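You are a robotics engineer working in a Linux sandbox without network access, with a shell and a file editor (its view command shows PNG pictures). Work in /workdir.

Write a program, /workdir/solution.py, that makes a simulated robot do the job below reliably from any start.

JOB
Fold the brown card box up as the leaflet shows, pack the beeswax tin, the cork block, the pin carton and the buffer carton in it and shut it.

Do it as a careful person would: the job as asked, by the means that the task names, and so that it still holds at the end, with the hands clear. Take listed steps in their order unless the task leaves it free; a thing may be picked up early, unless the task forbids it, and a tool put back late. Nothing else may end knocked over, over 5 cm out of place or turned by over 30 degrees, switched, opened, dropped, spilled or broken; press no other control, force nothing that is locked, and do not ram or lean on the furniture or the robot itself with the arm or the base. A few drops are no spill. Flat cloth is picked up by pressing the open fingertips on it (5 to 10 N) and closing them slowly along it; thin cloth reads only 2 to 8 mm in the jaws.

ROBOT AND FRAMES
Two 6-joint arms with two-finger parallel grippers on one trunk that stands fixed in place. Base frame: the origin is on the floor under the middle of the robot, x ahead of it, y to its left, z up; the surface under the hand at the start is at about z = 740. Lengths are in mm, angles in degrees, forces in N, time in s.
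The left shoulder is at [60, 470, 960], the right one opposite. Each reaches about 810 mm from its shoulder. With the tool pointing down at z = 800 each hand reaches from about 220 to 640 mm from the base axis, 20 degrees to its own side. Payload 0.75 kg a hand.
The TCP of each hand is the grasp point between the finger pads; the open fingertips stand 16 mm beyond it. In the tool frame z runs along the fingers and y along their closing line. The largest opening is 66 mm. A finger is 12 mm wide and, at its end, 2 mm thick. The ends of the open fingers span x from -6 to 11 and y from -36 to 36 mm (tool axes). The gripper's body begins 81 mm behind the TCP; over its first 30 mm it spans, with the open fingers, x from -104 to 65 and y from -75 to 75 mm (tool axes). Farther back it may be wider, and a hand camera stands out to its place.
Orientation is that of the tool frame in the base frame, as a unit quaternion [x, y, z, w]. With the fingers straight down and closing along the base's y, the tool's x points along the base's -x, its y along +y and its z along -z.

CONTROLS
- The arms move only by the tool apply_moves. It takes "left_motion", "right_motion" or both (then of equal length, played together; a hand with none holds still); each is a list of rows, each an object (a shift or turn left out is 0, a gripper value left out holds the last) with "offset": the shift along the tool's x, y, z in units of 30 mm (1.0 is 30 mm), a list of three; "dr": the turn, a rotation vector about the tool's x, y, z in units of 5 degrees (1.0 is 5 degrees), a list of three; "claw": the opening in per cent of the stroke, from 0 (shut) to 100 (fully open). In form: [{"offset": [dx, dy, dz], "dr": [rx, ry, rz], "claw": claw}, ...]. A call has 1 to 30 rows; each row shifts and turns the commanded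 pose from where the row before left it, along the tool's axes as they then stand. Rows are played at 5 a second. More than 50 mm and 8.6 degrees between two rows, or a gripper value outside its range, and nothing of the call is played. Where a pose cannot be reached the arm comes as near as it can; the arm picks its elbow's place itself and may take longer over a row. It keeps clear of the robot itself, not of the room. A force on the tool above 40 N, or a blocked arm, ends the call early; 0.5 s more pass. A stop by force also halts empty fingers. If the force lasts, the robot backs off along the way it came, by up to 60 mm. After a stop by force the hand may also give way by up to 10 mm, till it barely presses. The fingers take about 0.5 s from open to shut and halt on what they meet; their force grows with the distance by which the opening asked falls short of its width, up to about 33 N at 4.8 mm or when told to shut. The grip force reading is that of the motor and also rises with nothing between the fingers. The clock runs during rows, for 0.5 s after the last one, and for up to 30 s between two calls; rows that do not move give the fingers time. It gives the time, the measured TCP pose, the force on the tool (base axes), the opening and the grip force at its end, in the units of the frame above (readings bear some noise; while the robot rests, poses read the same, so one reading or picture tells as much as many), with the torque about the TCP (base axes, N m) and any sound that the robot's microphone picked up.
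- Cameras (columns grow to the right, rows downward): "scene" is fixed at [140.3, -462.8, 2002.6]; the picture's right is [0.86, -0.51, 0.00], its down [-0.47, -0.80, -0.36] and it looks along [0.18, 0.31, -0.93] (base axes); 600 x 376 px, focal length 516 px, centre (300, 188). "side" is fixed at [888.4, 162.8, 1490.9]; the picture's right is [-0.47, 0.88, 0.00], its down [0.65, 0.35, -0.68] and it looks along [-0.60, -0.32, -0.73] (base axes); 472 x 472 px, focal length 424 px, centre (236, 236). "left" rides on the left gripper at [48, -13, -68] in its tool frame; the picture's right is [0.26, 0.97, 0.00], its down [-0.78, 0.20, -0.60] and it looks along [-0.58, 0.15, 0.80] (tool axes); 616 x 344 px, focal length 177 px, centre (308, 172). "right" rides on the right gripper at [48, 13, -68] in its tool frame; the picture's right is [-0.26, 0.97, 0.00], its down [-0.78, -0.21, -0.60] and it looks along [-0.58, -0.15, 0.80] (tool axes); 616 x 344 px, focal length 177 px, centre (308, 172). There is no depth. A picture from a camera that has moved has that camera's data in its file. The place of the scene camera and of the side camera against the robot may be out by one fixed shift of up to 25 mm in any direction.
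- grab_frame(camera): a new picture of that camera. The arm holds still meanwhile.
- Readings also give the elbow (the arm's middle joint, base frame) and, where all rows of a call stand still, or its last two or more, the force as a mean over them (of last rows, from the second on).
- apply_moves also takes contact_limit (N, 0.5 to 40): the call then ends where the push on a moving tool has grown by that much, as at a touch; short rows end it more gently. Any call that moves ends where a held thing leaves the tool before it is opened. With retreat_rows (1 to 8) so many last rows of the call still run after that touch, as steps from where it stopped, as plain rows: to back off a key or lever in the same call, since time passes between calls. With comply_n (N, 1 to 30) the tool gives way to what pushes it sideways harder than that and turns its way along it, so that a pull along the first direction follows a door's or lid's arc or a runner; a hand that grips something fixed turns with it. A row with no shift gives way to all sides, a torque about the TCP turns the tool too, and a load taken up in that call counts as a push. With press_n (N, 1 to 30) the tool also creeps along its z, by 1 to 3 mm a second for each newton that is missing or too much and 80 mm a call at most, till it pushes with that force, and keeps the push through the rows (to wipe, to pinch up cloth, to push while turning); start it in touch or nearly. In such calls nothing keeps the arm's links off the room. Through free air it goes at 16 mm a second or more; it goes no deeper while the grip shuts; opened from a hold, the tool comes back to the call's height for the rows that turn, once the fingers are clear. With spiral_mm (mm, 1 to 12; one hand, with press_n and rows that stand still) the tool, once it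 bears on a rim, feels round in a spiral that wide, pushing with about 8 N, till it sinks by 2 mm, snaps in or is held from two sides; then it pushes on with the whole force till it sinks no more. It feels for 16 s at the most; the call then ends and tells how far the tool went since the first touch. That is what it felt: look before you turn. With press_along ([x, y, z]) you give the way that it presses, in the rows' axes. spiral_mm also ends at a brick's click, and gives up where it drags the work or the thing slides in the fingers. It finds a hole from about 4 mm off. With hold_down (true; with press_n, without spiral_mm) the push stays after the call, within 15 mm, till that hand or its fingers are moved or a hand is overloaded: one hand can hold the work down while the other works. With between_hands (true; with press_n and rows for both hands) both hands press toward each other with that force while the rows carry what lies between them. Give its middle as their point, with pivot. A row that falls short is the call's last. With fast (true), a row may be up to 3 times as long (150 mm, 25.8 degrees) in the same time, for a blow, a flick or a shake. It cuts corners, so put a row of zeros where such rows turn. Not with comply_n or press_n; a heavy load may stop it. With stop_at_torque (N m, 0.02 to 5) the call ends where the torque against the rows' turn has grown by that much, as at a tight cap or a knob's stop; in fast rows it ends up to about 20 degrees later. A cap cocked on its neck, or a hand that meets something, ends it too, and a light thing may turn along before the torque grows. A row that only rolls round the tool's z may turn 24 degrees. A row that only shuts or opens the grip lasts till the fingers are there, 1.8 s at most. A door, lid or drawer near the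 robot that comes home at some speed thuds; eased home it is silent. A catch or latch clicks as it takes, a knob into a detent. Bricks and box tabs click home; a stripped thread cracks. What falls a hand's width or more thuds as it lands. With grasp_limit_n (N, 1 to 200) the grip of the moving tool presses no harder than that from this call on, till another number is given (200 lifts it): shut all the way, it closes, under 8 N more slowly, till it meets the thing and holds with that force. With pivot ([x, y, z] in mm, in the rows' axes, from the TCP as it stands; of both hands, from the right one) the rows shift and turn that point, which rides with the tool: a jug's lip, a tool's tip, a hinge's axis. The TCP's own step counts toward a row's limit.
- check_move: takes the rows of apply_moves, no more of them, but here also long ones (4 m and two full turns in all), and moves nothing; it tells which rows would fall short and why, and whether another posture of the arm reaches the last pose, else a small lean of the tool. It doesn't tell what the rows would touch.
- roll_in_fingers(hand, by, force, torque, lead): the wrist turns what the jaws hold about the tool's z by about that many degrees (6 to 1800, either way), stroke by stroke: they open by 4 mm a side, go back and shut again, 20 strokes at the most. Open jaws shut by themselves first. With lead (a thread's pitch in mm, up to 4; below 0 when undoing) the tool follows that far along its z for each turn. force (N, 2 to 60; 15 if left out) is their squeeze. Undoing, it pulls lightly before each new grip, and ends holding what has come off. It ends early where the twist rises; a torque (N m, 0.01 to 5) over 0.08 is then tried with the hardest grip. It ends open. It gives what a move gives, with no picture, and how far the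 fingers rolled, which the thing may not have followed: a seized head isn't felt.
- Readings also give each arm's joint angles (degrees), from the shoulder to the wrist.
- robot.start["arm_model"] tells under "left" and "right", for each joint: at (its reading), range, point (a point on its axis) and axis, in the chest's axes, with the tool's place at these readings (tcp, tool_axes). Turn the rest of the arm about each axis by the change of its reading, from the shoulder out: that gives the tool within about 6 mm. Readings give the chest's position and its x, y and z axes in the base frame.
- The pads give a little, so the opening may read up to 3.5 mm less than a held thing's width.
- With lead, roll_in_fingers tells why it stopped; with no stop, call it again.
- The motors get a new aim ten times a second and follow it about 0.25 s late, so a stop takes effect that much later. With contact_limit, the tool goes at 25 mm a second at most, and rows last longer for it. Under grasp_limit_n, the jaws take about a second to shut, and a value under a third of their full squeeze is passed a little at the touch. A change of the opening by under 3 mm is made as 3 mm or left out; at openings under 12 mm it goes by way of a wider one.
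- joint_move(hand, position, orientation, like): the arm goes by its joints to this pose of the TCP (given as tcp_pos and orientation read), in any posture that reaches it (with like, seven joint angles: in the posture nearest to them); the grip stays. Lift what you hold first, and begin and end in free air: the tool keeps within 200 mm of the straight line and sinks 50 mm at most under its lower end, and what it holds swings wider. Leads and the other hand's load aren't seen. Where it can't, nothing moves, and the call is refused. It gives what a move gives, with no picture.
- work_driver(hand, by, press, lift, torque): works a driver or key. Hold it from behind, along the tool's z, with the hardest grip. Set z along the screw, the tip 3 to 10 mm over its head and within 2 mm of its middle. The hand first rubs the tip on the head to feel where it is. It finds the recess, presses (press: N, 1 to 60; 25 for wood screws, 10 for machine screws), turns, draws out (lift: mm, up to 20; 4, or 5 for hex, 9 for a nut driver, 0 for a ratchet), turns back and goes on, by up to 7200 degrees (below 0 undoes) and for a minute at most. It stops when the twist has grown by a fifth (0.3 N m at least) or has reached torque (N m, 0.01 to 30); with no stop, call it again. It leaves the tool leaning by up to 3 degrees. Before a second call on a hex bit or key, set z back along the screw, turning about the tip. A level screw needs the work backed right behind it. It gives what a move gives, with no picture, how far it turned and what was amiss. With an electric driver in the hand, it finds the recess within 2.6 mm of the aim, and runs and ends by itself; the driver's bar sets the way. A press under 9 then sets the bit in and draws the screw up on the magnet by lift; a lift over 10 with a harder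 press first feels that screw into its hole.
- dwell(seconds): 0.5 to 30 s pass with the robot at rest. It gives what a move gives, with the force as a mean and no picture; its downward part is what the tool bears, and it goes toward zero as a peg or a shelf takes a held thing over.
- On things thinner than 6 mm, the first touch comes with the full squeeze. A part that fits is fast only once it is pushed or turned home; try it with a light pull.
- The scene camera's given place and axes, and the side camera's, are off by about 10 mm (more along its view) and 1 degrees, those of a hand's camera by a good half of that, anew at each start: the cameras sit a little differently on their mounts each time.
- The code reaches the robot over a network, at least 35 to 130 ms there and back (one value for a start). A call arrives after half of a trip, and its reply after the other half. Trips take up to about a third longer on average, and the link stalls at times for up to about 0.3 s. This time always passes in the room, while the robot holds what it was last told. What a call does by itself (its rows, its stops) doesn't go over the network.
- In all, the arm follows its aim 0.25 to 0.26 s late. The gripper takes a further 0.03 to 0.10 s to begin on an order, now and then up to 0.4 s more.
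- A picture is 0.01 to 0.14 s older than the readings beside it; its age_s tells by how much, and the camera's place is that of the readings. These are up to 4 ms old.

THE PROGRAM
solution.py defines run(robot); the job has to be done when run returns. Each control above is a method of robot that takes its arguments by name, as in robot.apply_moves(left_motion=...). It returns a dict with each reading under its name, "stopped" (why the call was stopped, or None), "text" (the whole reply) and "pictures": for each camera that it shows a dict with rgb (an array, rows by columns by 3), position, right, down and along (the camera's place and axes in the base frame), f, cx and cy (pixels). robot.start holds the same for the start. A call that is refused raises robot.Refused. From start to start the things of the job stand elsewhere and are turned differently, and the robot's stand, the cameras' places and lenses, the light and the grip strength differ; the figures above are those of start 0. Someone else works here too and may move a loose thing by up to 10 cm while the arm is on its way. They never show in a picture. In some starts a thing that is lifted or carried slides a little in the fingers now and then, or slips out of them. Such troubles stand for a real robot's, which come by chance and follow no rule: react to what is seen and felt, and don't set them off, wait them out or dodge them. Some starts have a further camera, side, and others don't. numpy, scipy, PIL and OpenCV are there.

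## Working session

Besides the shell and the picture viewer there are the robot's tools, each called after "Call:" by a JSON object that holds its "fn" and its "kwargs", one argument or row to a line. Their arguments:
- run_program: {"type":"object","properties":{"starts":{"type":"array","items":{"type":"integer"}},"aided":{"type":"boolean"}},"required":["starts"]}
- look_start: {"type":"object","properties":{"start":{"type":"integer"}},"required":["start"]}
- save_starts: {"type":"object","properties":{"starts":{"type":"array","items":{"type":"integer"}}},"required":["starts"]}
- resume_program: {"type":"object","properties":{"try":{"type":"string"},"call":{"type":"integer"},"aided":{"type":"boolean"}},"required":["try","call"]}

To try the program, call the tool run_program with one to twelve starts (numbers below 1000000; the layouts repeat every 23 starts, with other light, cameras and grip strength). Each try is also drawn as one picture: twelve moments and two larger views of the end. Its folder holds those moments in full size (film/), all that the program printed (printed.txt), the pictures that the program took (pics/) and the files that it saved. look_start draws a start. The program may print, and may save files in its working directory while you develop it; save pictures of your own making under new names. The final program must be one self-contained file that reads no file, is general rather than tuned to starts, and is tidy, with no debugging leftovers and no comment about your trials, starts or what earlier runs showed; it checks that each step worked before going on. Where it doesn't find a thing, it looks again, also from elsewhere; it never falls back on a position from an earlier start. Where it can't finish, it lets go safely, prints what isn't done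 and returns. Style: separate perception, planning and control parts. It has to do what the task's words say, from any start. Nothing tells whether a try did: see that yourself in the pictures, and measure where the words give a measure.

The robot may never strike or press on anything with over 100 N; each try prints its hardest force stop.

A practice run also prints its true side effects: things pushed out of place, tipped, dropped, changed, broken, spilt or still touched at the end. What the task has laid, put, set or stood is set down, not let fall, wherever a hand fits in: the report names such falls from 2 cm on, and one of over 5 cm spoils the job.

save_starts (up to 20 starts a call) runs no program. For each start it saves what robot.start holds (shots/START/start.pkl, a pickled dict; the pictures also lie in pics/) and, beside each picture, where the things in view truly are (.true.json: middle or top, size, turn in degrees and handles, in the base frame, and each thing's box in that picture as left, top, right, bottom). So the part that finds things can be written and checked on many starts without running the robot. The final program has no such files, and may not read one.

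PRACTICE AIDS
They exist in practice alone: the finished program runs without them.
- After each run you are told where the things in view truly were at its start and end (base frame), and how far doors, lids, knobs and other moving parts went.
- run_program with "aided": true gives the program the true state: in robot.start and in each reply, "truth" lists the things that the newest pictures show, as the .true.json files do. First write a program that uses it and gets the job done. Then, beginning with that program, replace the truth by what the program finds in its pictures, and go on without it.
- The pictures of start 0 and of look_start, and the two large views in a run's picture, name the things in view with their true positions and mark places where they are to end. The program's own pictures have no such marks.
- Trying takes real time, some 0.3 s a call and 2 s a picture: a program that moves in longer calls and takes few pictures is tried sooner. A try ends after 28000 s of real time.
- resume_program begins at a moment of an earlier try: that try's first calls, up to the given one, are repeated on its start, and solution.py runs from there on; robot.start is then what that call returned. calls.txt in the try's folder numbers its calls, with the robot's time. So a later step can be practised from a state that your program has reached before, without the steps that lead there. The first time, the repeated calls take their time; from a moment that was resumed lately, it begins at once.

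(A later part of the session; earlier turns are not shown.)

Call:
{"fn": "run_program", "kwargs": {
  "starts": [437023,378973,830005,98077,217313,952648,461231,54753,83000,494034,349366,111480]
}}

```text
start 437023: the program ran to its end; ended at 1310 s after 490 calls; force stops 0; side effects: none; picture: runs/122_start437023/film.png
truly, at the start (base frame, mm): brown card box middle [328.0, -99.0, 741.0], turned -83.0 degrees; beeswax tin middle [407.0, 185.0, 758.0], turned -88.0 degrees; brown card box inside top [329.0, -99.0, 743.0], turned -83.0 degrees; cork block middle [324.0, 183.0, 758.0], turned -80.0 degrees; pin carton middle [322.0, -381.0, 758.0], turned 95.0 degrees; buffer carton middle [404.0, -366.0, 758.0], turned 106.0 degrees; brown card box right back ear middle [424.0, -216.0, 741.0], turned to 0.0 degrees (shut 90.0, open 0.0); spare goods board middle [369.0, -373.0, 744.0], turned 100.0 degrees; brown card box right side middle [342.0, -226.0, 741.0], turned to 0.0 degrees (shut 90.0, open 0.0); brown card box right lid wing middle [504.0, -197.0, 741.0], turned to 0.0 degrees (shut 90.0, open 0.0); brown card box right front ear middle [257.0, -236.0, 741.0], turned to -0.0 degrees (shut 90.0, open 0.0); brown card box left side middle [313.0, 29.0, 741.0], turned to 0.0 degrees (shut 90.0, open 0.0); brown card box back wall middle [410.0, -89.0, 741.0], turned to -0.0 degrees (shut 90.0, open 0.0); brown card box left front ear middle [228.0, 19.0, 741.0], turned to -0.0 degrees (shut 90.0, open 0.0); brown card box lid middle [488.0, -80.0, 741.0], turned to -0.0 degrees (shut 90.0, open 0.0); brown card box left back ear middle [395.0, 38.0, 741.0], turned to 0.0 degrees (shut 90.0, open 0.0)
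truly, at the end (base frame, mm): brown card box middle [366.0, -53.0, 741.0], turned -84.0 degrees; beeswax tin middle [364.0, 16.0, 752.0], turned -166.0 degrees; brown card box inside top [367.0, -53.0, 743.0], turned -84.0 degrees; cork block middle [350.0, -46.0, 752.0], turned -89.0 degrees; pin carton middle [403.0, -58.0, 752.0], turned 95.0 degrees; buffer carton middle [360.0, -115.0, 752.0], turned 96.0 degrees; brown card box right lid wing middle [380.0, -151.0, 766.0], turned to 99.2 degrees (shut 90.0, open 0.0); brown card box right side middle [376.0, -159.0, 763.0], turned to 89.7 degrees (shut 90.0, open 0.0); brown card box left lid wing middle [361.0, 47.0, 766.0], turned to 96.6 degrees (shut 90.0, open 0.0); brown card box left side middle [355.0, 53.0, 763.0], turned to 89.7 degrees (shut 90.0, open 0.0); brown card box left back ear middle [416.0, 35.0, 763.0], turned to 89.3 degrees (shut 90.0, open 0.0); brown card box right back ear middle [432.0, -129.0, 763.0], turned to 89.3 degrees (shut 90.0, open 0.0); brown card box right front ear middle [315.0, -137.0, 763.0], turned to 89.5 degrees (shut 90.0, open 0.0); brown card box left front ear middle [300.0, 21.0, 763.0], turned to 89.5 degrees (shut 90.0, open 0.0); brown card box lid middle [373.0, -52.0, 781.0], turned to 95.7 degrees (shut 90.0, open 0.0); finish goods board middle [359.0, 184.0, 744.0], turned -88.0 degrees
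truly, parts that move: brown card box right back ear turns from 90 (shut) to 0 (open) degrees: 0 at the start, -38.8 to 147.4 on the way, 89.3 at the end; brown card box right side turns from 90 (shut) to 0 (open) degrees: 0 at the start, 0 to 148.9 on the way, 89.7 at the end; brown card box right lid wing turns from 90 (shut) to 0 (open) degrees: 0 at the start, 0 to 169.7 on the way, 99.2 at the end; brown card box right front ear turns from 90 (shut) to 0 (open) degrees: -0 at the start, -38.8 to 145.1 on the way, 89.5 at the end; brown card box left side turns from 90 (shut) to 0 (open) degrees: 0 at the start, 0 to 146.6 on the way, 89.7 at the end; brown card box back wall turns from 90 (shut) to 0 (open) degrees: -0 at the start, -0.2 to 92 on the way, 87.3 at the end; brown card box left front ear turns from 90 (shut) to 0 (open) degrees: -0 at the start, -28.1 to 146.1 on the way, 89.5 at the end; brown card box lid turns from 90 (shut) to 0 (open) degrees: -0 at the start, -0.7 to 95.7 on the way, 95.7 at the end
Done: find the blank
Done: calibrate
Done: fold the left side up
Done: fold the right side up
Done: fold the left front ear in
Done: fold the right front ear in
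Done: fold the front wall up
Done: bend the wall top
Done: roll the inner wall in
Done: fold the left back ear in
Done: fold the right back ear in
Done: fold the back wall up
Done: fold the left wing in
Done: fold the right wing in
Done: fold the flap
Done: pack the beeswax tin
Done: pack the cork block
Done: pack the pin carton
Done: pack the buffer carton
Interrupted: the fingers have not got their hold
Done: shut the lid
The box is folded, packed and shut.

start 378973: the program ran to its end; ended at 1199 s after 454 calls; force stops 0; side effects: none; picture: runs/122_start378973/film.png
truly, at the start (base frame, mm): brown card box middle [389.0, 21.0, 741.0], turned -96.0 degrees; beeswax tin middle [581.0, 278.0, 758.0], turned -77.0 degrees; brown card box inside top [391.0, 20.0, 743.0], turned -96.0 degrees; cork block middle [500.0, 260.0, 758.0], turned -69.0 degrees; pin carton middle [426.0, -344.0, 758.0], turned 138.0 degrees; buffer carton middle [477.0, -278.0, 758.0], turned 149.0 degrees; brown card box left front ear middle [317.0, 157.0, 741.0], turned to -0.0 degrees (shut 90.0, open 0.0); brown card box left side middle [402.0, 148.0, 741.0], turned to 0.0 degrees (shut 90.0, open 0.0); brown card box front wall middle [307.0, 29.0, 741.0], turned to -0.0 degrees (shut 90.0, open 0.0); brown card box wall top middle [282.0, 32.0, 741.0], turned to -0.0 degrees (shut 90.0, open 0.0); brown card box inner wall middle [258.0, 34.0, 741.0], turned to -0.0 degrees (shut 90.0, open 0.0); brown card box left back ear middle [485.0, 139.0, 741.0], turned to 0.0 degrees (shut 90.0, open 0.0); brown card box right front ear middle [291.0, -98.0, 741.0], turned to -0.0 degrees (shut 90.0, open 0.0); brown card box right side middle [376.0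, -107.0, 741.0], turned to 0.0 degrees (shut 90.0, open 0.0); brown card box back wall middle [472.0, 12.0, 741.0], turned to -0.0 degrees (shut 90.0, open 0.0); brown card box right back ear middle [459.0, -115.0, 741.0], turned to 0.0 degrees (shut 90.0, open 0.0)
truly, at the end (base frame, mm): brown card box middle [341.0, -44.0, 741.0], turned -89.0 degrees; beeswax tin middle [343.0, 23.0, 752.0], turned -150.0 degrees; brown card box inside top [343.0, -44.0, 743.0], turned -89.0 degrees; cork block middle [329.0, -39.0, 752.0], turned -90.0 degrees; pin carton middle [375.0, -54.0, 752.0], turned -90.0 degrees; buffer carton middle [329.0, -106.0, 752.0], turned -89.0 degrees; brown card box right lid wing middle [348.0, -144.0, 766.0], turned to 98.4 degrees (shut 90.0, open 0.0); brown card box right side middle [342.0, -151.0, 763.0], turned to 89.7 degrees (shut 90.0, open 0.0); brown card box left lid wing middle [345.0, 55.0, 766.0], turned to 100.4 degrees (shut 90.0, open 0.0); brown card box left side middle [340.0, 62.0, 763.0], turned to 89.7 degrees (shut 90.0, open 0.0); brown card box right back ear middle [401.0, -126.0, 763.0], turned to 89.3 degrees (shut 90.0, open 0.0); brown card box left back ear middle [399.0, 39.0, 763.0], turned to 89.3 degrees (shut 90.0, open 0.0); brown card box right front ear middle [284.0, -125.0, 763.0], turned to 89.5 degrees (shut 90.0, open 0.0); brown card box left front ear middle [282.0, 34.0, 763.0], turned to 89.5 degrees (shut 90.0, open 0.0); brown card box lid middle [348.0, -44.0, 782.0], turned to 95.4 degrees (shut 90.0, open 0.0); brown card box wall top middle [283.0, -45.0, 785.0], turned to 84.4 degrees (shut 90.0, open 0.0)
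truly, parts that move: brown card box left front ear turns from 90 (shut) to 0 (open) degrees: -0 at the start, -36 to 146.4 on the way, 89.5 at the end; brown card box left side turns from 90 (shut) to 0 (open) degrees: 0 at the start, 0 to 148.3 on the way, 89.7 at the end; brown card box front wall turns from 90 (shut) to 0 (open) degrees: -0 at the start, -0 to 90.8 on the way, 89.3 at the end; brown card box wall top turns from 90 (shut) to 0 (open) degrees: -0 at the start, -0 to 98.7 on the way, 84.4 at the end; brown card box inner wall turns from 90 (shut) to 0 (open) degrees: -0 at the start, -0 to 110.4 on the way, 94.6 at the end; brown card box left back ear turns from 90 (shut) to 0 (open) degrees: 0 at the start, -35.9 to 146 on the way, 89.3 at the end; brown card box right front ear turns from 90 (shut) to 0 (open) degrees: -0 at the start, -43.9 to 145.8 on the way, 89.5 at the end; brown card box right side turns from 90 (shut) to 0 (open) degrees: 0 at the start, 0 to 150.2 on the way, 89.7 at the end
Done: find the blank
Done: calibrate
Done: fold the left side up
Done: fold the right side up
Done: fold the left front ear in
Done: fold the right front ear in
Done: fold the front wall up
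Done: bend the wall top
Done: roll the inner wall in
Done: fold the left back ear in
Done: fold the right back ear in
Done: fold the back wall up
Done: fold the left wing in
Done: fold the right wing in
Done: fold the flap
Done: pack the beeswax tin
Done: pack the cork block
Done: pack the pin carton
Done: pack the buffer carton
Done: shut the lid
The box is folded, packed and shut.

start 830005: the program ran to its end; ended at 1224 s after 467 calls; force stops 0; side effects: none; picture: runs/122_start830005/film.png
truly, at the start (base frame, mm): brown card box middle [364.0, -168.0, 741.0], turned -88.0 degrees; beeswax tin middle [420.0, 192.0, 758.0], turned -60.0 degrees; brown card box inside top [365.0, -168.0, 743.0], turned -88.0 degrees; cork block middle [348.0, 151.0, 758.0], turned -52.0 degrees; pin carton middle [507.0, -416.0, 758.0], turned 18.0 degrees; buffer carton middle [539.0, -493.0, 758.0], turned 29.0 degrees; brown card box left front ear middle [273.0, -44.0, 741.0], turned to -0.0 degrees (shut 90.0, open 0.0); brown card box left side middle [359.0, -40.0, 741.0], turned to 0.0 degrees (shut 90.0, open 0.0); brown card box right side middle [369.0, -296.0, 741.0], turned to 0.0 degrees (shut 90.0, open 0.0); brown card box right front ear middle [283.0, -299.0, 741.0], turned to -0.0 degrees (shut 90.0, open 0.0); brown card box right back ear middle [451.0, -293.0, 741.0], turned to 0.0 degrees (shut 90.0, open 0.0); brown card box left back ear middle [441.0, -37.0, 741.0], turned to 0.0 degrees (shut 90.0, open 0.0); brown card box front wall middle [280.0, -172.0, 741.0], turned to -0.0 degrees (shut 90.0, open 0.0); brown card box wall top middle [256.0, -172.0, 741.0], turned to -0.0 degrees (shut 90.0, open 0.0); finish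 goods board middle [379.0, 168.0, 744.0], turned -60.0 degrees; brown card box inner wall middle [231.0, -173.0, 741.0], turned to -0.0 degrees (shut 90.0, open 0.0)
truly, at the end (base frame, mm): brown card box middle [348.0, -100.0, 741.0], turned -89.0 degrees; beeswax tin middle [349.0, -33.0, 752.0], turned -111.0 degrees; brown card box inside top [350.0, -100.0, 743.0], turned -89.0 degrees; cork block middle [333.0, -92.0, 752.0], turned -88.0 degrees; pin carton middle [383.0, -105.0, 752.0], turned 91.0 degrees; buffer carton middle [336.0, -163.0, 752.0], turned 91.0 degrees; brown card box right lid wing middle [355.0, -200.0, 765.0], turned to 94.4 degrees (shut 90.0, open 0.0); brown card box right side middle [350.0, -206.0, 763.0], turned to 89.8 degrees (shut 90.0, open 0.0); brown card box left lid wing middle [351.0, 0.0, 765.0], turned to 97.3 degrees (shut 90.0, open 0.0); brown card box left side middle [346.0, 7.0, 763.0], turned to 89.8 degrees (shut 90.0, open 0.0); brown card box right back ear middle [408.0, -181.0, 763.0], turned to 89.3 degrees (shut 90.0, open 0.0); brown card box left back ear middle [405.0, -17.0, 763.0], turned to 89.3 degrees (shut 90.0, open 0.0); brown card box right front ear middle [291.0, -180.0, 763.0], turned to 89.5 degrees (shut 90.0, open 0.0); brown card box left front ear middle [288.0, -21.0, 763.0], turned to 89.5 degrees (shut 90.0, open 0.0); brown card box lid middle [355.0, -100.0, 781.0], turned to 96.0 degrees (shut 90.0, open 0.0); brown card box wall top middle [289.0, -101.0, 785.0], turned to 85.9 degrees (shut 90.0, open 0.0)
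truly, parts that move: brown card box left front ear turns from 90 (shut) to 0 (open) degrees: -0 at the start, -26.3 to 146.2 on the way, 89.5 at the end; brown card box left side turns from 90 (shut) to 0 (open) degrees: 0 at the start, 0 to 145.4 on the way, 89.8 at the end; brown card box right side turns from 90 (shut) to 0 (open) degrees: 0 at the start, 0 to 149.2 on the way, 89.8 at the end; brown card box right front ear turns from 90 (shut) to 0 (open) degrees: -0 at the start, -39.9 to 146.6 on the way, 89.5 at the end; brown card box right back ear turns from 90 (shut) to 0 (open) degrees: 0 at the start, -39.9 to 147.7 on the way, 89.3 at the end; brown card box left back ear turns from 90 (shut) to 0 (open) degrees: 0 at the start, -26.2 to 144.4 on the way, 89.3 at the end; brown card box front wall turns from 90 (shut) to 0 (open) degrees: -0 at the start, -0 to 90.7 on the way, 89.3 at the end; brown card box wall top turns from 90 (shut) to 0 (open) degrees: -0 at the start, -0 to 98.2 on the way, 85.9 at the end
Done: find the blank
Done: calibrate
Done: fold the left side up
Done: fold the right side up
Done: fold the left front ear in
Done: fold the right front ear in
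Done: fold the front wall up
Done: bend the wall top
Done: roll the inner wall in
Done: fold the left back ear in
Done: fold the right back ear in
Done: fold the back wall up
Done: fold the left wing in
Done: fold the right wing in
Done: fold the flap
Done: pack the beeswax tin
Done: pack the cork block
Done: pack the pin carton
Done: pack the buffer carton
Done: shut the lid
The box is folded, packed and shut.

start 98077: the program ran to its end; ended at 1194 s after 434 calls; force stops 0; side effects: none; picture: runs/122_start98077/film.png
truly, at the start (base frame, mm): brown card box middle [261.0, -46.0, 741.0], turned -99.0 degrees; beeswax tin middle [409.0, 264.0, 758.0], turned -3.0 degrees; brown card box inside top [263.0, -46.0, 743.0], turned -99.0 degrees; cork block middle [404.0, 181.0, 758.0], turned 5.0 degrees; pin carton middle [439.0, -376.0, 758.0], turned -120.0 degrees; buffer carton middle [364.0, -340.0, 758.0], turned -109.0 degrees; brown card box left back ear middle [363.0, 67.0, 741.0], turned to 0.0 degrees (shut 90.0, open 0.0); brown card box left side middle [281.0, 80.0, 741.0], turned to 0.0 degrees (shut 90.0, open 0.0); brown card box left lid wing middle [441.0, 44.0, 741.0], turned to 0.0 degrees (shut 90.0, open 0.0); brown card box right lid wing middle [404.0, -188.0, 741.0], turned to 0.0 degrees (shut 90.0, open 0.0); spare goods board middle [396.0, -355.0, 744.0], turned -115.0 degrees; brown card box back wall middle [343.0, -59.0, 741.0], turned to -0.0 degrees (shut 90.0, open 0.0); brown card box left front ear middle [197.0, 94.0, 741.0], turned to -0.0 degrees (shut 90.0, open 0.0); brown card box right back ear middle [322.0, -185.0, 741.0], turned to 0.0 degrees (shut 90.0, open 0.0); finish goods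 board middle [407.0, 216.0, 744.0], turned -3.0 degrees; brown card box lid middle [420.0, -72.0, 741.0], turned to -0.0 degrees (shut 90.0, open 0.0)
truly, at the end (base frame, mm): brown card box middle [337.0, -43.0, 741.0], turned -89.0 degrees; beeswax tin middle [339.0, 23.0, 752.0], turned -93.0 degrees; brown card box inside top [339.0, -43.0, 743.0], turned -89.0 degrees; cork block middle [321.0, -36.0, 752.0], turned -87.0 degrees; pin carton middle [374.0, -46.0, 752.0], turned -89.0 degrees; buffer carton middle [325.0, -103.0, 752.0], turned -89.0 degrees; brown card box right lid wing middle [344.0, -142.0, 766.0], turned to 98.0 degrees (shut 90.0, open 0.0); brown card box right side middle [339.0, -149.0, 763.0], turned to 89.7 degrees (shut 90.0, open 0.0); brown card box left lid wing middle [340.0, 58.0, 766.0], turned to 95.5 degrees (shut 90.0, open 0.0); brown card box left side middle [335.0, 64.0, 763.0], turned to 89.7 degrees (shut 90.0, open 0.0); brown card box right back ear middle [397.0, -124.0, 763.0], turned to 89.3 degrees (shut 90.0, open 0.0); brown card box left back ear middle [394.0, 40.0, 763.0], turned to 89.4 degrees (shut 90.0, open 0.0); brown card box right front ear middle [280.0, -123.0, 763.0], turned to 89.5 degrees (shut 90.0, open 0.0); brown card box left front ear middle [277.0, 36.0, 763.0], turned to 89.5 degrees (shut 90.0, open 0.0); brown card box lid middle [344.0, -43.0, 782.0], turned to 95.4 degrees (shut 90.0, open 0.0); brown card box wall top middle [278.0, -44.0, 785.0], turned to 84.4 degrees (shut 90.0, open 0.0)
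truly, parts that move: brown card box left back ear turns from 90 (shut) to 0 (open) degrees: 0 at the start, -28.6 to 145.7 on the way, 89.4 at the end; brown card box left side turns from 90 (shut) to 0 (open) degrees: 0 at the start, 0 to 146.7 on the way, 89.7 at the end; brown card box left lid wing turns from 90 (shut) to 0 (open) degrees: 0 at the start, 0 to 160.6 on the way, 95.5 at the end; brown card box right lid wing turns from 90 (shut) to 0 (open) degrees: 0 at the start, 0 to 164.7 on the way, 98 at the end; brown card box back wall turns from 90 (shut) to 0 (open) degrees: -0 at the start, -0.3 to 91.6 on the way, 87.3 at the end; brown card box left front ear turns from 90 (shut) to 0 (open) degrees: -0 at the start, -28.7 to 146.2 on the way, 89.5 at the end; brown card box right back ear turns from 90 (shut) to 0 (open) degrees: 0 at the start, -29.1 to 147.3 on the way, 89.3 at the end; brown card box lid turns from 90 (shut) to 0 (open) degrees: -0 at the start, -0.8 to 95.4 on the way, 95.4 at the end
Done: find the blank
Done: calibrate
Done: fold the left side up
Done: fold the right side up
Done: fold the left front ear in
Done: fold the right front ear in
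Done: fold the front wall up
Done: bend the wall top
Done: roll the inner wall in
Done: fold the left back ear in
Done: fold the right back ear in
Done: fold the back wall up
Done: fold the left wing in
Done: fold the right wing in
Done: fold the flap
Done: pack the beeswax tin
Done: pack the cork block
Done: pack the pin carton
Done: pack the buffer carton
Done: shut the lid
The box is folded, packed and shut.

start 217313: the program ran to its end; ended at 1198 s after 449 calls; force stops 0; side effects: none; picture: runs/122_start217313/film.png
truly, at the start (base frame, mm): brown card box middle [337.0, -117.0, 741.0], turned -81.0 degrees; beeswax tin middle [430.0, 264.0, 758.0], turned 15.0 degrees; brown card box inside top [338.0, -117.0, 743.0], turned -81.0 degrees; cork block middle [452.0, 184.0, 758.0], turned 23.0 degrees; pin carton middle [533.0, -396.0, 758.0], turned -109.0 degrees; buffer carton middle [452.0, -377.0, 758.0], turned -98.0 degrees; spare goods board middle [486.0, -385.0, 744.0], turned -104.0 degrees; brown card box right back ear middle [439.0, -230.0, 741.0], turned to 0.0 degrees (shut 90.0, open 0.0); brown card box right side middle [357.0, -244.0, 741.0], turned to 0.0 degrees (shut 90.0, open 0.0); brown card box right lid wing middle [517.0, -207.0, 741.0], turned to 0.0 degrees (shut 90.0, open 0.0); brown card box right front ear middle [273.0, -258.0, 741.0], turned to -0.0 degrees (shut 90.0, open 0.0); brown card box left side middle [316.0, 9.0, 741.0], turned to 0.0 degrees (shut 90.0, open 0.0); brown card box left front ear middle [232.0, -5.0, 741.0], turned to -0.0 degrees (shut 90.0, open 0.0); brown card box left back ear middle [398.0, 22.0, 741.0], turned to 0.0 degrees (shut 90.0, open 0.0); brown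 card box back wall middle [419.0, -104.0, 741.0], turned to -0.0 degrees (shut 90.0, open 0.0); brown card box lid middle [496.0, -91.0, 741.0], turned to -0.0 degrees (shut 90.0, open 0.0)
truly, at the end (base frame, mm): brown card box middle [345.0, -45.0, 741.0], turned -88.0 degrees; beeswax tin middle [344.0, 20.0, 752.0], turned -74.0 degrees; brown card box inside top [346.0, -45.0, 743.0], turned -88.0 degrees; cork block middle [329.0, -39.0, 752.0], turned -90.0 degrees; pin carton middle [379.0, -52.0, 752.0], turned -89.0 degrees; buffer carton middle [335.0, -108.0, 752.0], turned -89.0 degrees; brown card box right lid wing middle [353.0, -145.0, 766.0], turned to 98.8 degrees (shut 90.0, open 0.0); brown card box right side middle [348.0, -152.0, 763.0], turned to 89.6 degrees (shut 90.0, open 0.0); brown card box left lid wing middle [346.0, 55.0, 766.0], turned to 98.2 degrees (shut 90.0, open 0.0); brown card box left side middle [341.0, 61.0, 763.0], turned to 89.6 degrees (shut 90.0, open 0.0); brown card box right back ear middle [406.0, -126.0, 763.0], turned to 89.4 degrees (shut 90.0, open 0.0); brown card box left back ear middle [400.0, 39.0, 763.0], turned to 89.4 degrees (shut 90.0, open 0.0); brown card box right front ear middle [289.0, -127.0, 763.0], turned to 89.5 degrees (shut 90.0, open 0.0); brown card box left front ear middle [284.0, 32.0, 763.0], turned to 89.5 degrees (shut 90.0, open 0.0); brown card box lid middle [352.0, -45.0, 782.0], turned to 95.6 degrees (shut 90.0, open 0.0); brown card box wall top middle [286.0, -47.0, 785.0], turned to 83.7 degrees (shut 90.0, open 0.0)
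truly, parts that move: brown card box right back ear turns from 90 (shut) to 0 (open) degrees: 0 at the start, -42.5 to 147.7 on the way, 89.4 at the end; brown card box right side turns from 90 (shut) to 0 (open) degrees: 0 at the start, 0 to 149.9 on the way, 89.6 at the end; brown card box right lid wing turns from 90 (shut) to 0 (open) degrees: 0 at the start, 0 to 166.2 on the way, 98.8 at the end; brown card box right front ear turns from 90 (shut) to 0 (open) degrees: -0 at the start, -42.6 to 145.2 on the way, 89.5 at the end; brown card box left side turns from 90 (shut) to 0 (open) degrees: 0 at the start, 0 to 148.3 on the way, 89.6 at the end; brown card box left front ear turns from 90 (shut) to 0 (open) degrees: -0 at the start, -36.3 to 145.6 on the way, 89.5 at the end; brown card box left back ear turns from 90 (shut) to 0 (open) degrees: 0 at the start, -36.2 to 147.3 on the way, 89.4 at the end; brown card box back wall turns from 90 (shut) to 0 (open) degrees: -0 at the start, -0.3 to 91.8 on the way, 87.3 at the end
Done: find the blank
Done: calibrate
Done: fold the left side up
Done: fold the right side up
Done: fold the left front ear in
Done: fold the right front ear in
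Done: fold the front wall up
Done: bend the wall top
Done: roll the inner wall in
Done: fold the left back ear in
Done: fold the right back ear in
Done: fold the back wall up
Done: fold the left wing in
Done: fold the right wing in
Done: fold the flap
Done: pack the beeswax tin
Done: pack the cork block
Done: pack the pin carton
Done: pack the buffer carton
Done: shut the lid
The box is folded, packed and shut.

start 952648: the program ran to its end; ended at 1233 s after 470 calls; force stops 0; side effects: none; picture: runs/122_start952648/film.png
truly, at the start (base frame, mm): brown card box middle [370.0, 13.0, 741.0], turned -67.0 degrees; beeswax tin middle [566.0, 365.0, 758.0], turned -45.0 degrees; brown card box inside top [372.0, 13.0, 743.0], turned -67.0 degrees; cork block middle [507.0, 307.0, 758.0], turned -37.0 degrees; pin carton middle [487.0, -202.0, 758.0], turned 35.0 degrees; buffer carton middle [540.0, -266.0, 758.0], turned 46.0 degrees; brown card box right front ear middle [342.0, -139.0, 741.0], turned to -0.0 degrees (shut 90.0, open 0.0); brown card box right side middle [420.0, -105.0, 741.0], turned to 0.0 degrees (shut 90.0, open 0.0); brown card box wall top middle [271.0, -30.0, 741.0], turned to -0.0 degrees (shut 90.0, open 0.0); brown card box front wall middle [294.0, -20.0, 741.0], turned to -0.0 degrees (shut 90.0, open 0.0); brown card box inner wall middle [248.0, -39.0, 741.0], turned to -0.0 degrees (shut 90.0, open 0.0); brown card box left side middle [320.0, 131.0, 741.0], turned to 0.0 degrees (shut 90.0, open 0.0); brown card box left back ear middle [396.0, 163.0, 741.0], turned to 0.0 degrees (shut 90.0, open 0.0); brown card box left front ear middle [241.0, 97.0, 741.0], turned to -0.0 degrees (shut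 90.0, open 0.0); brown card box right back ear middle [496.0, -73.0, 741.0], turned to 0.0 degrees (shut 90.0, open 0.0); brown card box back wall middle [447.0, 45.0, 741.0], turned to -0.0 degrees (shut 90.0, open 0.0)
truly, at the end (base frame, mm): brown card box middle [349.0, 16.0, 741.0], turned -87.0 degrees; beeswax tin middle [348.0, 77.0, 752.0], turned -121.0 degrees; brown card box inside top [351.0, 16.0, 743.0], turned -87.0 degrees; cork block middle [334.0, 22.0, 752.0], turned -89.0 degrees; pin carton middle [385.0, 8.0, 752.0], turned 92.0 degrees; buffer carton middle [342.0, -47.0, 752.0], turned 92.0 degrees; brown card box right lid wing middle [359.0, -84.0, 767.0], turned to 97.7 degrees (shut 90.0, open 0.0); brown card box right side middle [354.0, -91.0, 763.0], turned to 89.5 degrees (shut 90.0, open 0.0); brown card box left lid wing middle [350.0, 116.0, 767.0], turned to 96.7 degrees (shut 90.0, open 0.0); brown card box left side middle [344.0, 122.0, 763.0], turned to 89.5 degrees (shut 90.0, open 0.0); brown card box left back ear middle [404.0, 101.0, 763.0], turned to 89.3 degrees (shut 90.0, open 0.0); brown card box right back ear middle [411.0, -64.0, 763.0], turned to 89.3 degrees (shut 90.0, open 0.0); brown card box right front ear middle [295.0, -66.0, 763.0], turned to 89.5 degrees (shut 90.0, open 0.0); brown card box left front ear middle [287.0, 93.0, 763.0], turned to 89.5 degrees (shut 90.0, open 0.0); brown card box lid middle [356.0, 16.0, 782.0], turned to 94.9 degrees (shut 90.0, open 0.0); brown card box wall top middle [291.0, 13.0, 785.0], turned to 80.5 degrees (shut 90.0, open 0.0)
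truly, parts that move: brown card box right front ear turns from 90 (shut) to 0 (open) degrees: -0 at the start, -27.9 to 145.6 on the way, 89.5 at the end; brown card box right side turns from 90 (shut) to 0 (open) degrees: 0 at the start, 0 to 146.5 on the way, 89.5 at the end; brown card box wall top turns from 90 (shut) to 0 (open) degrees: -0 at the start, -0 to 98.1 on the way, 80.5 at the end; brown card box front wall turns from 90 (shut) to 0 (open) degrees: -0 at the start, -0 to 90.7 on the way, 89.4 at the end; brown card box inner wall turns from 90 (shut) to 0 (open) degrees: -0 at the start, -0 to 114.2 on the way, 98.4 at the end; brown card box left side turns from 90 (shut) to 0 (open) degrees: 0 at the start, 0 to 149.9 on the way, 89.5 at the end; brown card box left back ear turns from 90 (shut) to 0 (open) degrees: 0 at the start, -42.8 to 145.3 on the way, 89.3 at the end; brown card box left front ear turns from 90 (shut) to 0 (open) degrees: -0 at the start, -42.8 to 145.4 on the way, 89.5 at the end
Done: find the blank
Done: calibrate
Done: fold the left side up
Done: fold the right side up
Done: fold the left front ear in
Done: fold the right front ear in
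Done: fold the front wall up
Done: bend the wall top
Done: roll the inner wall in
Done: fold the left back ear in
Done: fold the right back ear in
Done: fold the back wall up
Done: fold the left wing in
Done: fold the right wing in
Done: fold the flap
Done: pack the beeswax tin
Done: pack the cork block
Done: pack the pin carton
Done: pack the buffer carton
Done: shut the lid
The box is folded, packed and shut.

start 461231: the program ran to its end; ended at 1271 s after 508 calls; force stops 0; side effects: none; picture: runs/122_start461231/film.png
truly, at the start (base frame, mm): brown card box middle [367.0, -39.0, 741.0], turned -112.0 degrees; beeswax tin middle [404.0, 274.0, 758.0], turned 63.0 degrees; brown card box inside top [368.0, -40.0, 743.0], turned -112.0 degrees; cork block middle [478.0, 236.0, 758.0], turned 71.0 degrees; pin carton middle [390.0, -289.0, 758.0], turned -49.0 degrees; buffer carton middle [332.0, -349.0, 758.0], turned -38.0 degrees; brown card box left front ear middle [334.0, 111.0, 741.0], turned to -0.0 degrees (shut 90.0, open 0.0); brown card box right back ear middle [396.0, -188.0, 741.0], turned to 0.0 degrees (shut 90.0, open 0.0); brown card box right side middle [319.0, -158.0, 741.0], turned to 0.0 degrees (shut 90.0, open 0.0); brown card box left side middle [414.0, 80.0, 741.0], turned to 0.0 degrees (shut 90.0, open 0.0); brown card box right lid wing middle [475.0, -209.0, 741.0], turned to 0.0 degrees (shut 90.0, open 0.0); spare goods board middle [357.0, -324.0, 744.0], turned -44.0 degrees; brown card box front wall middle [289.0, -8.0, 741.0], turned to -0.0 degrees (shut 90.0, open 0.0); brown card box wall top middle [266.0, 1.0, 741.0], turned to -0.0 degrees (shut 90.0, open 0.0); brown card box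 inner wall middle [243.0, 10.0, 741.0], turned to -0.0 degrees (shut 90.0, open 0.0); brown card box right front ear middle [240.0, -127.0, 741.0], turned to -0.0 degrees (shut 90.0, open 0.0)
truly, at the end (base frame, mm): brown card box middle [346.0, -42.0, 741.0], turned -88.0 degrees; beeswax tin middle [346.0, 21.0, 752.0], turned -26.0 degrees; brown card box inside top [348.0, -42.0, 743.0], turned -88.0 degrees; cork block middle [330.0, -35.0, 752.0], turned 89.0 degrees; pin carton middle [381.0, -48.0, 752.0], turned 91.0 degrees; buffer carton middle [339.0, -102.0, 752.0], turned 92.0 degrees; brown card box right lid wing middle [354.0, -142.0, 766.0], turned to 97.8 degrees (shut 90.0, open 0.0); brown card box right side middle [349.0, -149.0, 763.0], turned to 89.6 degrees (shut 90.0, open 0.0); brown card box left lid wing middle [348.0, 57.0, 766.0], turned to 100.2 degrees (shut 90.0, open 0.0); brown card box left side middle [343.0, 64.0, 763.0], turned to 89.6 degrees (shut 90.0, open 0.0); brown card box right back ear middle [407.0, -123.0, 763.0], turned to 89.4 degrees (shut 90.0, open 0.0); brown card box left back ear middle [402.0, 42.0, 763.0], turned to 89.3 degrees (shut 90.0, open 0.0); brown card box right front ear middle [290.0, -123.0, 763.0], turned to 89.5 degrees (shut 90.0, open 0.0); brown card box left front ear middle [285.0, 35.0, 763.0], turned to 89.5 degrees (shut 90.0, open 0.0); brown card box lid middle [353.0, -42.0, 782.0], turned to 95.2 degrees (shut 90.0, open 0.0); brown card box wall top middle [288.0, -44.0, 785.0], turned to 81.0 degrees (shut 90.0, open 0.0)
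truly, parts that move: brown card box left front ear turns from 90 (shut) to 0 (open) degrees: -0 at the start, -34.4 to 144.3 on the way, 89.5 at the end; brown card box right back ear turns from 90 (shut) to 0 (open) degrees: 0 at the start, -27.9 to 145.1 on the way, 89.4 at the end; brown card box right side turns from 90 (shut) to 0 (open) degrees: 0 at the start, 0 to 146.4 on the way, 89.6 at the end; brown card box left side turns from 90 (shut) to 0 (open) degrees: 0 at the start, 0 to 147.9 on the way, 89.6 at the end; brown card box right lid wing turns from 90 (shut) to 0 (open) degrees: 0 at the start, 0 to 163.8 on the way, 97.8 at the end; brown card box front wall turns from 90 (shut) to 0 (open) degrees: -0 at the start, -0 to 90.7 on the way, 89.4 at the end; brown card box wall top turns from 90 (shut) to 0 (open) degrees: -0 at the start, -0 to 98.2 on the way, 81 at the end; brown card box inner wall turns from 90 (shut) to 0 (open) degrees: -0 at the start, -0 to 107.5 on the way, 98 at the end
Done: find the blank
Done: calibrate
Done: fold the left side up
Done: fold the right side up
Done: fold the left front ear in
Done: fold the right front ear in
Done: fold the front wall up
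Done: bend the wall top
Done: roll the inner wall in
Done: fold the left back ear in
Done: fold the right back ear in
Done: fold the back wall up
Done: fold the left wing in
Done: fold the right wing in
Done: fold the flap
Done: pack the beeswax tin
Done: pack the cork block
Done: pack the pin carton
Done: pack the buffer carton
Done: shut the lid
The box is folded, packed and shut.

start 54753: the program ran to its end; ended at 1206 s after 453 calls; force stops 0; side effects: none; picture: runs/122_start54753/film.png
truly, at the start (base frame, mm): brown card box middle [312.0, -140.0, 742.0], turned -60.0 degrees; beeswax tin middle [459.0, 142.0, 758.0], turned -103.0 degrees; brown card box inside top [314.0, -140.0, 743.0], turned -60.0 degrees; cork block middle [378.0, 161.0, 758.0], turned -95.0 degrees; pin carton middle [289.0, -377.0, 758.0], turned 73.0 degrees; buffer carton middle [371.0, -395.0, 758.0], turned 84.0 degrees; brown card box left back ear middle [321.0, 12.0, 742.0], turned to 0.0 degrees (shut 90.0, open 0.0); brown card box left lid wing middle [397.0, 43.0, 741.0], turned to 0.0 degrees (shut 90.0, open 0.0); brown card box left side middle [249.0, -29.0, 742.0], turned to -0.0 degrees (shut 90.0, open 0.0); brown card box back wall middle [385.0, -99.0, 742.0], turned to -0.0 degrees (shut 90.0, open 0.0); brown card box lid middle [453.0, -60.0, 742.0], turned to -0.0 degrees (shut 90.0, open 0.0); finish goods board middle [412.0, 153.0, 744.0], turned -103.0 degrees; brown card box right front ear middle [302.0, -294.0, 741.0], turned to -0.0 degrees (shut 90.0, open 0.0); brown card box right side middle [376.0, -252.0, 742.0], turned to -0.0 degrees (shut 90.0, open 0.0); spare goods board middle [336.0, -388.0, 745.0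], turned 78.0 degrees; brown card box lid flap middle [516.0, -24.0, 742.0], turned to 0.0 degrees (shut 90.0, open 0.0)
truly, at the end (base frame, mm): brown card box middle [342.0, -81.0, 741.0], turned -90.0 degrees; beeswax tin middle [343.0, -15.0, 752.0], turned -153.0 degrees; brown card box inside top [344.0, -81.0, 743.0], turned -90.0 degrees; cork block middle [329.0, -76.0, 752.0], turned -92.0 degrees; pin carton middle [378.0, -88.0, 752.0], turned 90.0 degrees; buffer carton middle [331.0, -143.0, 752.0], turned 90.0 degrees; brown card box right lid wing middle [348.0, -181.0, 766.0], turned to 97.5 degrees (shut 90.0, open 0.0); brown card box right side middle [343.0, -188.0, 763.0], turned to 89.7 degrees (shut 90.0, open 0.0); brown card box left lid wing middle [347.0, 19.0, 766.0], turned to 97.5 degrees (shut 90.0, open 0.0); brown card box left side middle [342.0, 25.0, 763.0], turned to 89.7 degrees (shut 90.0, open 0.0); brown card box right back ear middle [402.0, -163.0, 763.0], turned to 89.3 degrees (shut 90.0, open 0.0); brown card box left back ear middle [400.0, 2.0, 763.0], turned to 89.3 degrees (shut 90.0, open 0.0); brown card box right front ear middle [285.0, -161.0, 763.0], turned to 89.5 degrees (shut 90.0, open 0.0); brown card box left front ear middle [283.0, -2.0, 763.0], turned to 89.5 degrees (shut 90.0, open 0.0); brown card box lid middle [349.0, -81.0, 782.0], turned to 95.4 degrees (shut 90.0, open 0.0); finish goods board middle [412.0, 153.0, 744.0], turned -103.0 degrees
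truly, parts that move: brown card box left back ear turns from 90 (shut) to 0 (open) degrees: 0 at the start, -27.1 to 146.5 on the way, 89.3 at the end; brown card box left lid wing turns from 90 (shut) to 0 (open) degrees: 0 at the start, 0 to 163.5 on the way, 97.5 at the end; brown card box left side turns from 90 (shut) to 0 (open) degrees: -0 at the start, -0 to 145.7 on the way, 89.7 at the end; brown card box back wall turns from 90 (shut) to 0 (open) degrees: -0 at the start, -0.2 to 91.9 on the way, 87.3 at the end; brown card box lid turns from 90 (shut) to 0 (open) degrees: -0 at the start, -1 to 95.4 on the way, 95.4 at the end; brown card box right front ear turns from 90 (shut) to 0 (open) degrees: -0 at the start, -41.5 to 146 on the way, 89.5 at the end; brown card box right side turns from 90 (shut) to 0 (open) degrees: -0 at the start, -0 to 149.6 on the way, 89.7 at the end; brown card box lid flap turns from 90 (shut) to 0 (open) degrees: 0 at the start, 0 to 107.1 on the way, 84.2 at the end
Done: find the blank
Done: calibrate
Done: fold the left side up
Done: fold the right side up
Done: fold the left front ear in
Done: fold the right front ear in
Done: fold the front wall up
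Done: bend the wall top
Done: roll the inner wall in
Done: fold the left back ear in
Done: fold the right back ear in
Done: fold the back wall up
Done: fold the left wing in
Done: fold the right wing in
Done: fold the flap
Done: pack the beeswax tin
Done: pack the cork block
Done: pack the pin carton
Done: pack the buffer carton
Done: shut the lid
The box is folded, packed and shut.

start 83000: the program ran to its end; ended at 1213 s after 475 calls; force stops 0; side effects: none; picture: runs/122_start83000/film.png
truly, at the start (base frame, mm): brown card box middle [361.0, -98.0, 741.0], turned -70.0 degrees; beeswax tin middle [403.0, 248.0, 758.0], turned 16.0 degrees; brown card box inside top [363.0, -97.0, 743.0], turned -70.0 degrees; cork block middle [426.0, 169.0, 758.0], turned 24.0 degrees; pin carton middle [374.0, -415.0, 758.0], turned 172.0 degrees; buffer carton middle [378.0, -332.0, 758.0], turned -177.0 degrees; brown card box left back ear middle [394.0, 51.0, 741.0], turned to 0.0 degrees (shut 90.0, open 0.0); brown card box left side middle [317.0, 23.0, 741.0], turned to 0.0 degrees (shut 90.0, open 0.0); brown card box left lid wing middle [474.0, 70.0, 741.0], turned to 0.0 degrees (shut 90.0, open 0.0); brown card box left front ear middle [237.0, -7.0, 741.0], turned to -0.0 degrees (shut 90.0, open 0.0); finish goods board middle [416.0, 202.0, 744.0], turned 16.0 degrees; brown card box back wall middle [439.0, -69.0, 741.0], turned to -0.0 degrees (shut 90.0, open 0.0); brown card box right front ear middle [326.0, -247.0, 741.0], turned to -0.0 degrees (shut 90.0, open 0.0); spare goods board middle [376.0, -367.0, 744.0], turned 177.0 degrees; brown card box right side middle [406.0, -218.0, 741.0], turned to 0.0 degrees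 (shut 90.0, open 0.0); brown card box lid middle [512.0, -42.0, 741.0], turned to -0.0 degrees (shut 90.0, open 0.0)
truly, at the end (base frame, mm): brown card box middle [349.0, -63.0, 741.0], turned -90.0 degrees; beeswax tin middle [352.0, 2.0, 752.0], turned -71.0 degrees; brown card box inside top [351.0, -63.0, 743.0], turned -90.0 degrees; cork block middle [334.0, -59.0, 752.0], turned -93.0 degrees; pin carton middle [385.0, -71.0, 752.0], turned -90.0 degrees; buffer carton middle [338.0, -125.0, 752.0], turned -90.0 degrees; brown card box right lid wing middle [355.0, -162.0, 767.0], turned to 98.9 degrees (shut 90.0, open 0.0); brown card box right side middle [350.0, -169.0, 763.0], turned to 89.4 degrees (shut 90.0, open 0.0); brown card box left lid wing middle [354.0, 36.0, 767.0], turned to 101.3 degrees (shut 90.0, open 0.0); brown card box left side middle [349.0, 44.0, 763.0], turned to 89.4 degrees (shut 90.0, open 0.0); brown card box right back ear middle [408.0, -145.0, 763.0], turned to 89.3 degrees (shut 90.0, open 0.0); brown card box left back ear middle [408.0, 20.0, 763.0], turned to 89.3 degrees (shut 90.0, open 0.0); brown card box right front ear middle [291.0, -142.0, 763.0], turned to 89.5 degrees (shut 90.0, open 0.0); brown card box left front ear middle [291.0, 17.0, 763.0], turned to 89.5 degrees (shut 90.0, open 0.0); brown card box lid middle [356.0, -63.0, 783.0], turned to 94.5 degrees (shut 90.0, open 0.0); brown card box wall top middle [291.0, -63.0, 785.0], turned to 86.4 degrees (shut 90.0, open 0.0)
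truly, parts that move: brown card box left back ear turns from 90 (shut) to 0 (open) degrees: 0 at the start, -39.4 to 147.8 on the way, 89.3 at the end; brown card box left side turns from 90 (shut) to 0 (open) degrees: 0 at the start, 0 to 149.1 on the way, 89.4 at the end; brown card box left lid wing turns from 90 (shut) to 0 (open) degrees: 0 at the start, 0 to 169.5 on the way, 101.3 at the end; brown card box left front ear turns from 90 (shut) to 0 (open) degrees: -0 at the start, -39.4 to 146 on the way, 89.5 at the end; brown card box back wall turns from 90 (shut) to 0 (open) degrees: -0 at the start, -0.2 to 91.9 on the way, 87.2 at the end; brown card box right front ear turns from 90 (shut) to 0 (open) degrees: -0 at the start, -43.1 to 146.2 on the way, 89.5 at the end; brown card box right side turns from 90 (shut) to 0 (open) degrees: 0 at the start, 0 to 150 on the way, 89.4 at the end; brown card box lid turns from 90 (shut) to 0 (open) degrees: -0 at the start, -0.7 to 94.5 on the way, 94.5 at the end
Done: find the blank
Done: calibrate
Done: fold the left side up
Done: fold the right side up
Done: fold the left front ear in
Done: fold the right front ear in
Done: fold the front wall up
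Done: bend the wall top
Done: roll the inner wall in
Done: fold the left back ear in
Done: fold the right back ear in
Done: fold the back wall up
Done: fold the left wing in
Done: fold the right wing in
Done: fold the flap
Done: pack the beeswax tin
Done: pack the cork block
Done: pack the pin carton
Done: pack the buffer carton
Done: shut the lid
The box is folded, packed and shut.

start 494034: the program ran to its end; ended at 1208 s after 448 calls; force stops 0; side effects: none; picture: runs/122_start494034/film.png
truly, at the start (base frame, mm): brown card box middle [394.0, -69.0, 741.0], turned -71.0 degrees; beeswax tin middle [379.0, 270.0, 758.0], turned -130.0 degrees; brown card box inside top [396.0, -69.0, 743.0], turned -71.0 degrees; cork block middle [315.0, 324.0, 758.0], turned -122.0 degrees; pin carton middle [509.0, -264.0, 758.0], turned -19.0 degrees; buffer carton middle [489.0, -344.0, 758.0], turned -8.0 degrees; brown card box right side middle [437.0, -190.0, 741.0], turned to 0.0 degrees (shut 90.0, open 0.0); brown card box right front ear middle [356.0, -218.0, 741.0], turned to -0.0 degrees (shut 90.0, open 0.0); brown card box front wall middle [315.0, -97.0, 741.0], turned to -0.0 degrees (shut 90.0, open 0.0); brown card box wall top middle [292.0, -105.0, 741.0], turned to -0.0 degrees (shut 90.0, open 0.0); brown card box inner wall middle [269.0, -113.0, 741.0], turned to -0.0 degrees (shut 90.0, open 0.0); brown card box right back ear middle [514.0, -163.0, 741.0], turned to 0.0 degrees (shut 90.0, open 0.0); brown card box left side middle [352.0, 51.0, 741.0], turned to 0.0 degrees (shut 90.0, open 0.0); brown card box back wall middle [473.0, -42.0, 741.0], turned to -0.0 degrees (shut 90.0, open 0.0); brown card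 box left back ear middle [430.0, 79.0, 741.0], turned to 0.0 degrees (shut 90.0, open 0.0); brown card box left front ear middle [271.0, 23.0, 741.0], turned to -0.0 degrees (shut 90.0, open 0.0)
truly, at the end (base frame, mm): brown card box middle [371.0, -44.0, 741.0], turned -83.0 degrees; beeswax tin middle [365.0, 23.0, 752.0], turned 150.0 degrees; brown card box inside top [373.0, -43.0, 743.0], turned -83.0 degrees; cork block middle [354.0, -39.0, 752.0], turned 95.0 degrees; pin carton middle [407.0, -45.0, 752.0], turned 97.0 degrees; buffer carton middle [367.0, -104.0, 752.0], turned 97.0 degrees; brown card box right lid wing middle [389.0, -142.0, 766.0], turned to 96.9 degrees (shut 90.0, open 0.0); brown card box right side middle [385.0, -149.0, 763.0], turned to 89.6 degrees (shut 90.0, open 0.0); brown card box left lid wing middle [364.0, 55.0, 766.0], turned to 100.6 degrees (shut 90.0, open 0.0); brown card box left side middle [358.0, 62.0, 763.0], turned to 89.6 degrees (shut 90.0, open 0.0); brown card box left back ear middle [419.0, 45.0, 763.0], turned to 89.4 degrees (shut 90.0, open 0.0); brown card box right back ear middle [440.0, -118.0, 763.0], turned to 89.4 degrees (shut 90.0, open 0.0); brown card box left front ear middle [303.0, 28.0, 763.0], turned to 89.5 degrees (shut 90.0, open 0.0); brown card box lid middle [378.0, -43.0, 782.0], turned to 95.3 degrees (shut 90.0, open 0.0); brown card box wall top middle [313.0, -51.0, 785.0], turned to 84.4 degrees (shut 90.0, open 0.0); brown card box back wall middle [433.0, -36.0, 763.0], turned to 87.3 degrees (shut 90.0, open 0.0)
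truly, parts that move: brown card box right side turns from 90 (shut) to 0 (open) degrees: 0 at the start, 0 to 148.2 on the way, 89.6 at the end; brown card box right front ear turns from 90 (shut) to 0 (open) degrees: -0 at the start, -35.5 to 146.2 on the way, 89.5 at the end; brown card box front wall turns from 90 (shut) to 0 (open) degrees: -0 at the start, -0 to 90.7 on the way, 89.3 at the end; brown card box wall top turns from 90 (shut) to 0 (open) degrees: -0 at the start, -0 to 97.8 on the way, 84.4 at the end; brown card box inner wall turns from 90 (shut) to 0 (open) degrees: -0 at the start, -0 to 111.2 on the way, 94.6 at the end; brown card box right back ear turns from 90 (shut) to 0 (open) degrees: 0 at the start, -35.5 to 147.4 on the way, 89.4 at the end; brown card box left side turns from 90 (shut) to 0 (open) degrees: 0 at the start, 0 to 148.6 on the way, 89.6 at the end; brown card box back wall turns from 90 (shut) to 0 (open) degrees: -0 at the start, -0.2 to 91.8 on the way, 87.3 at the end
Done: find the blank
Done: calibrate
Done: fold the left side up
Done: fold the right side up
Done: fold the left front ear in
Done: fold the right front ear in
Done: fold the front wall up
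Done: bend the wall top
Done: roll the inner wall in
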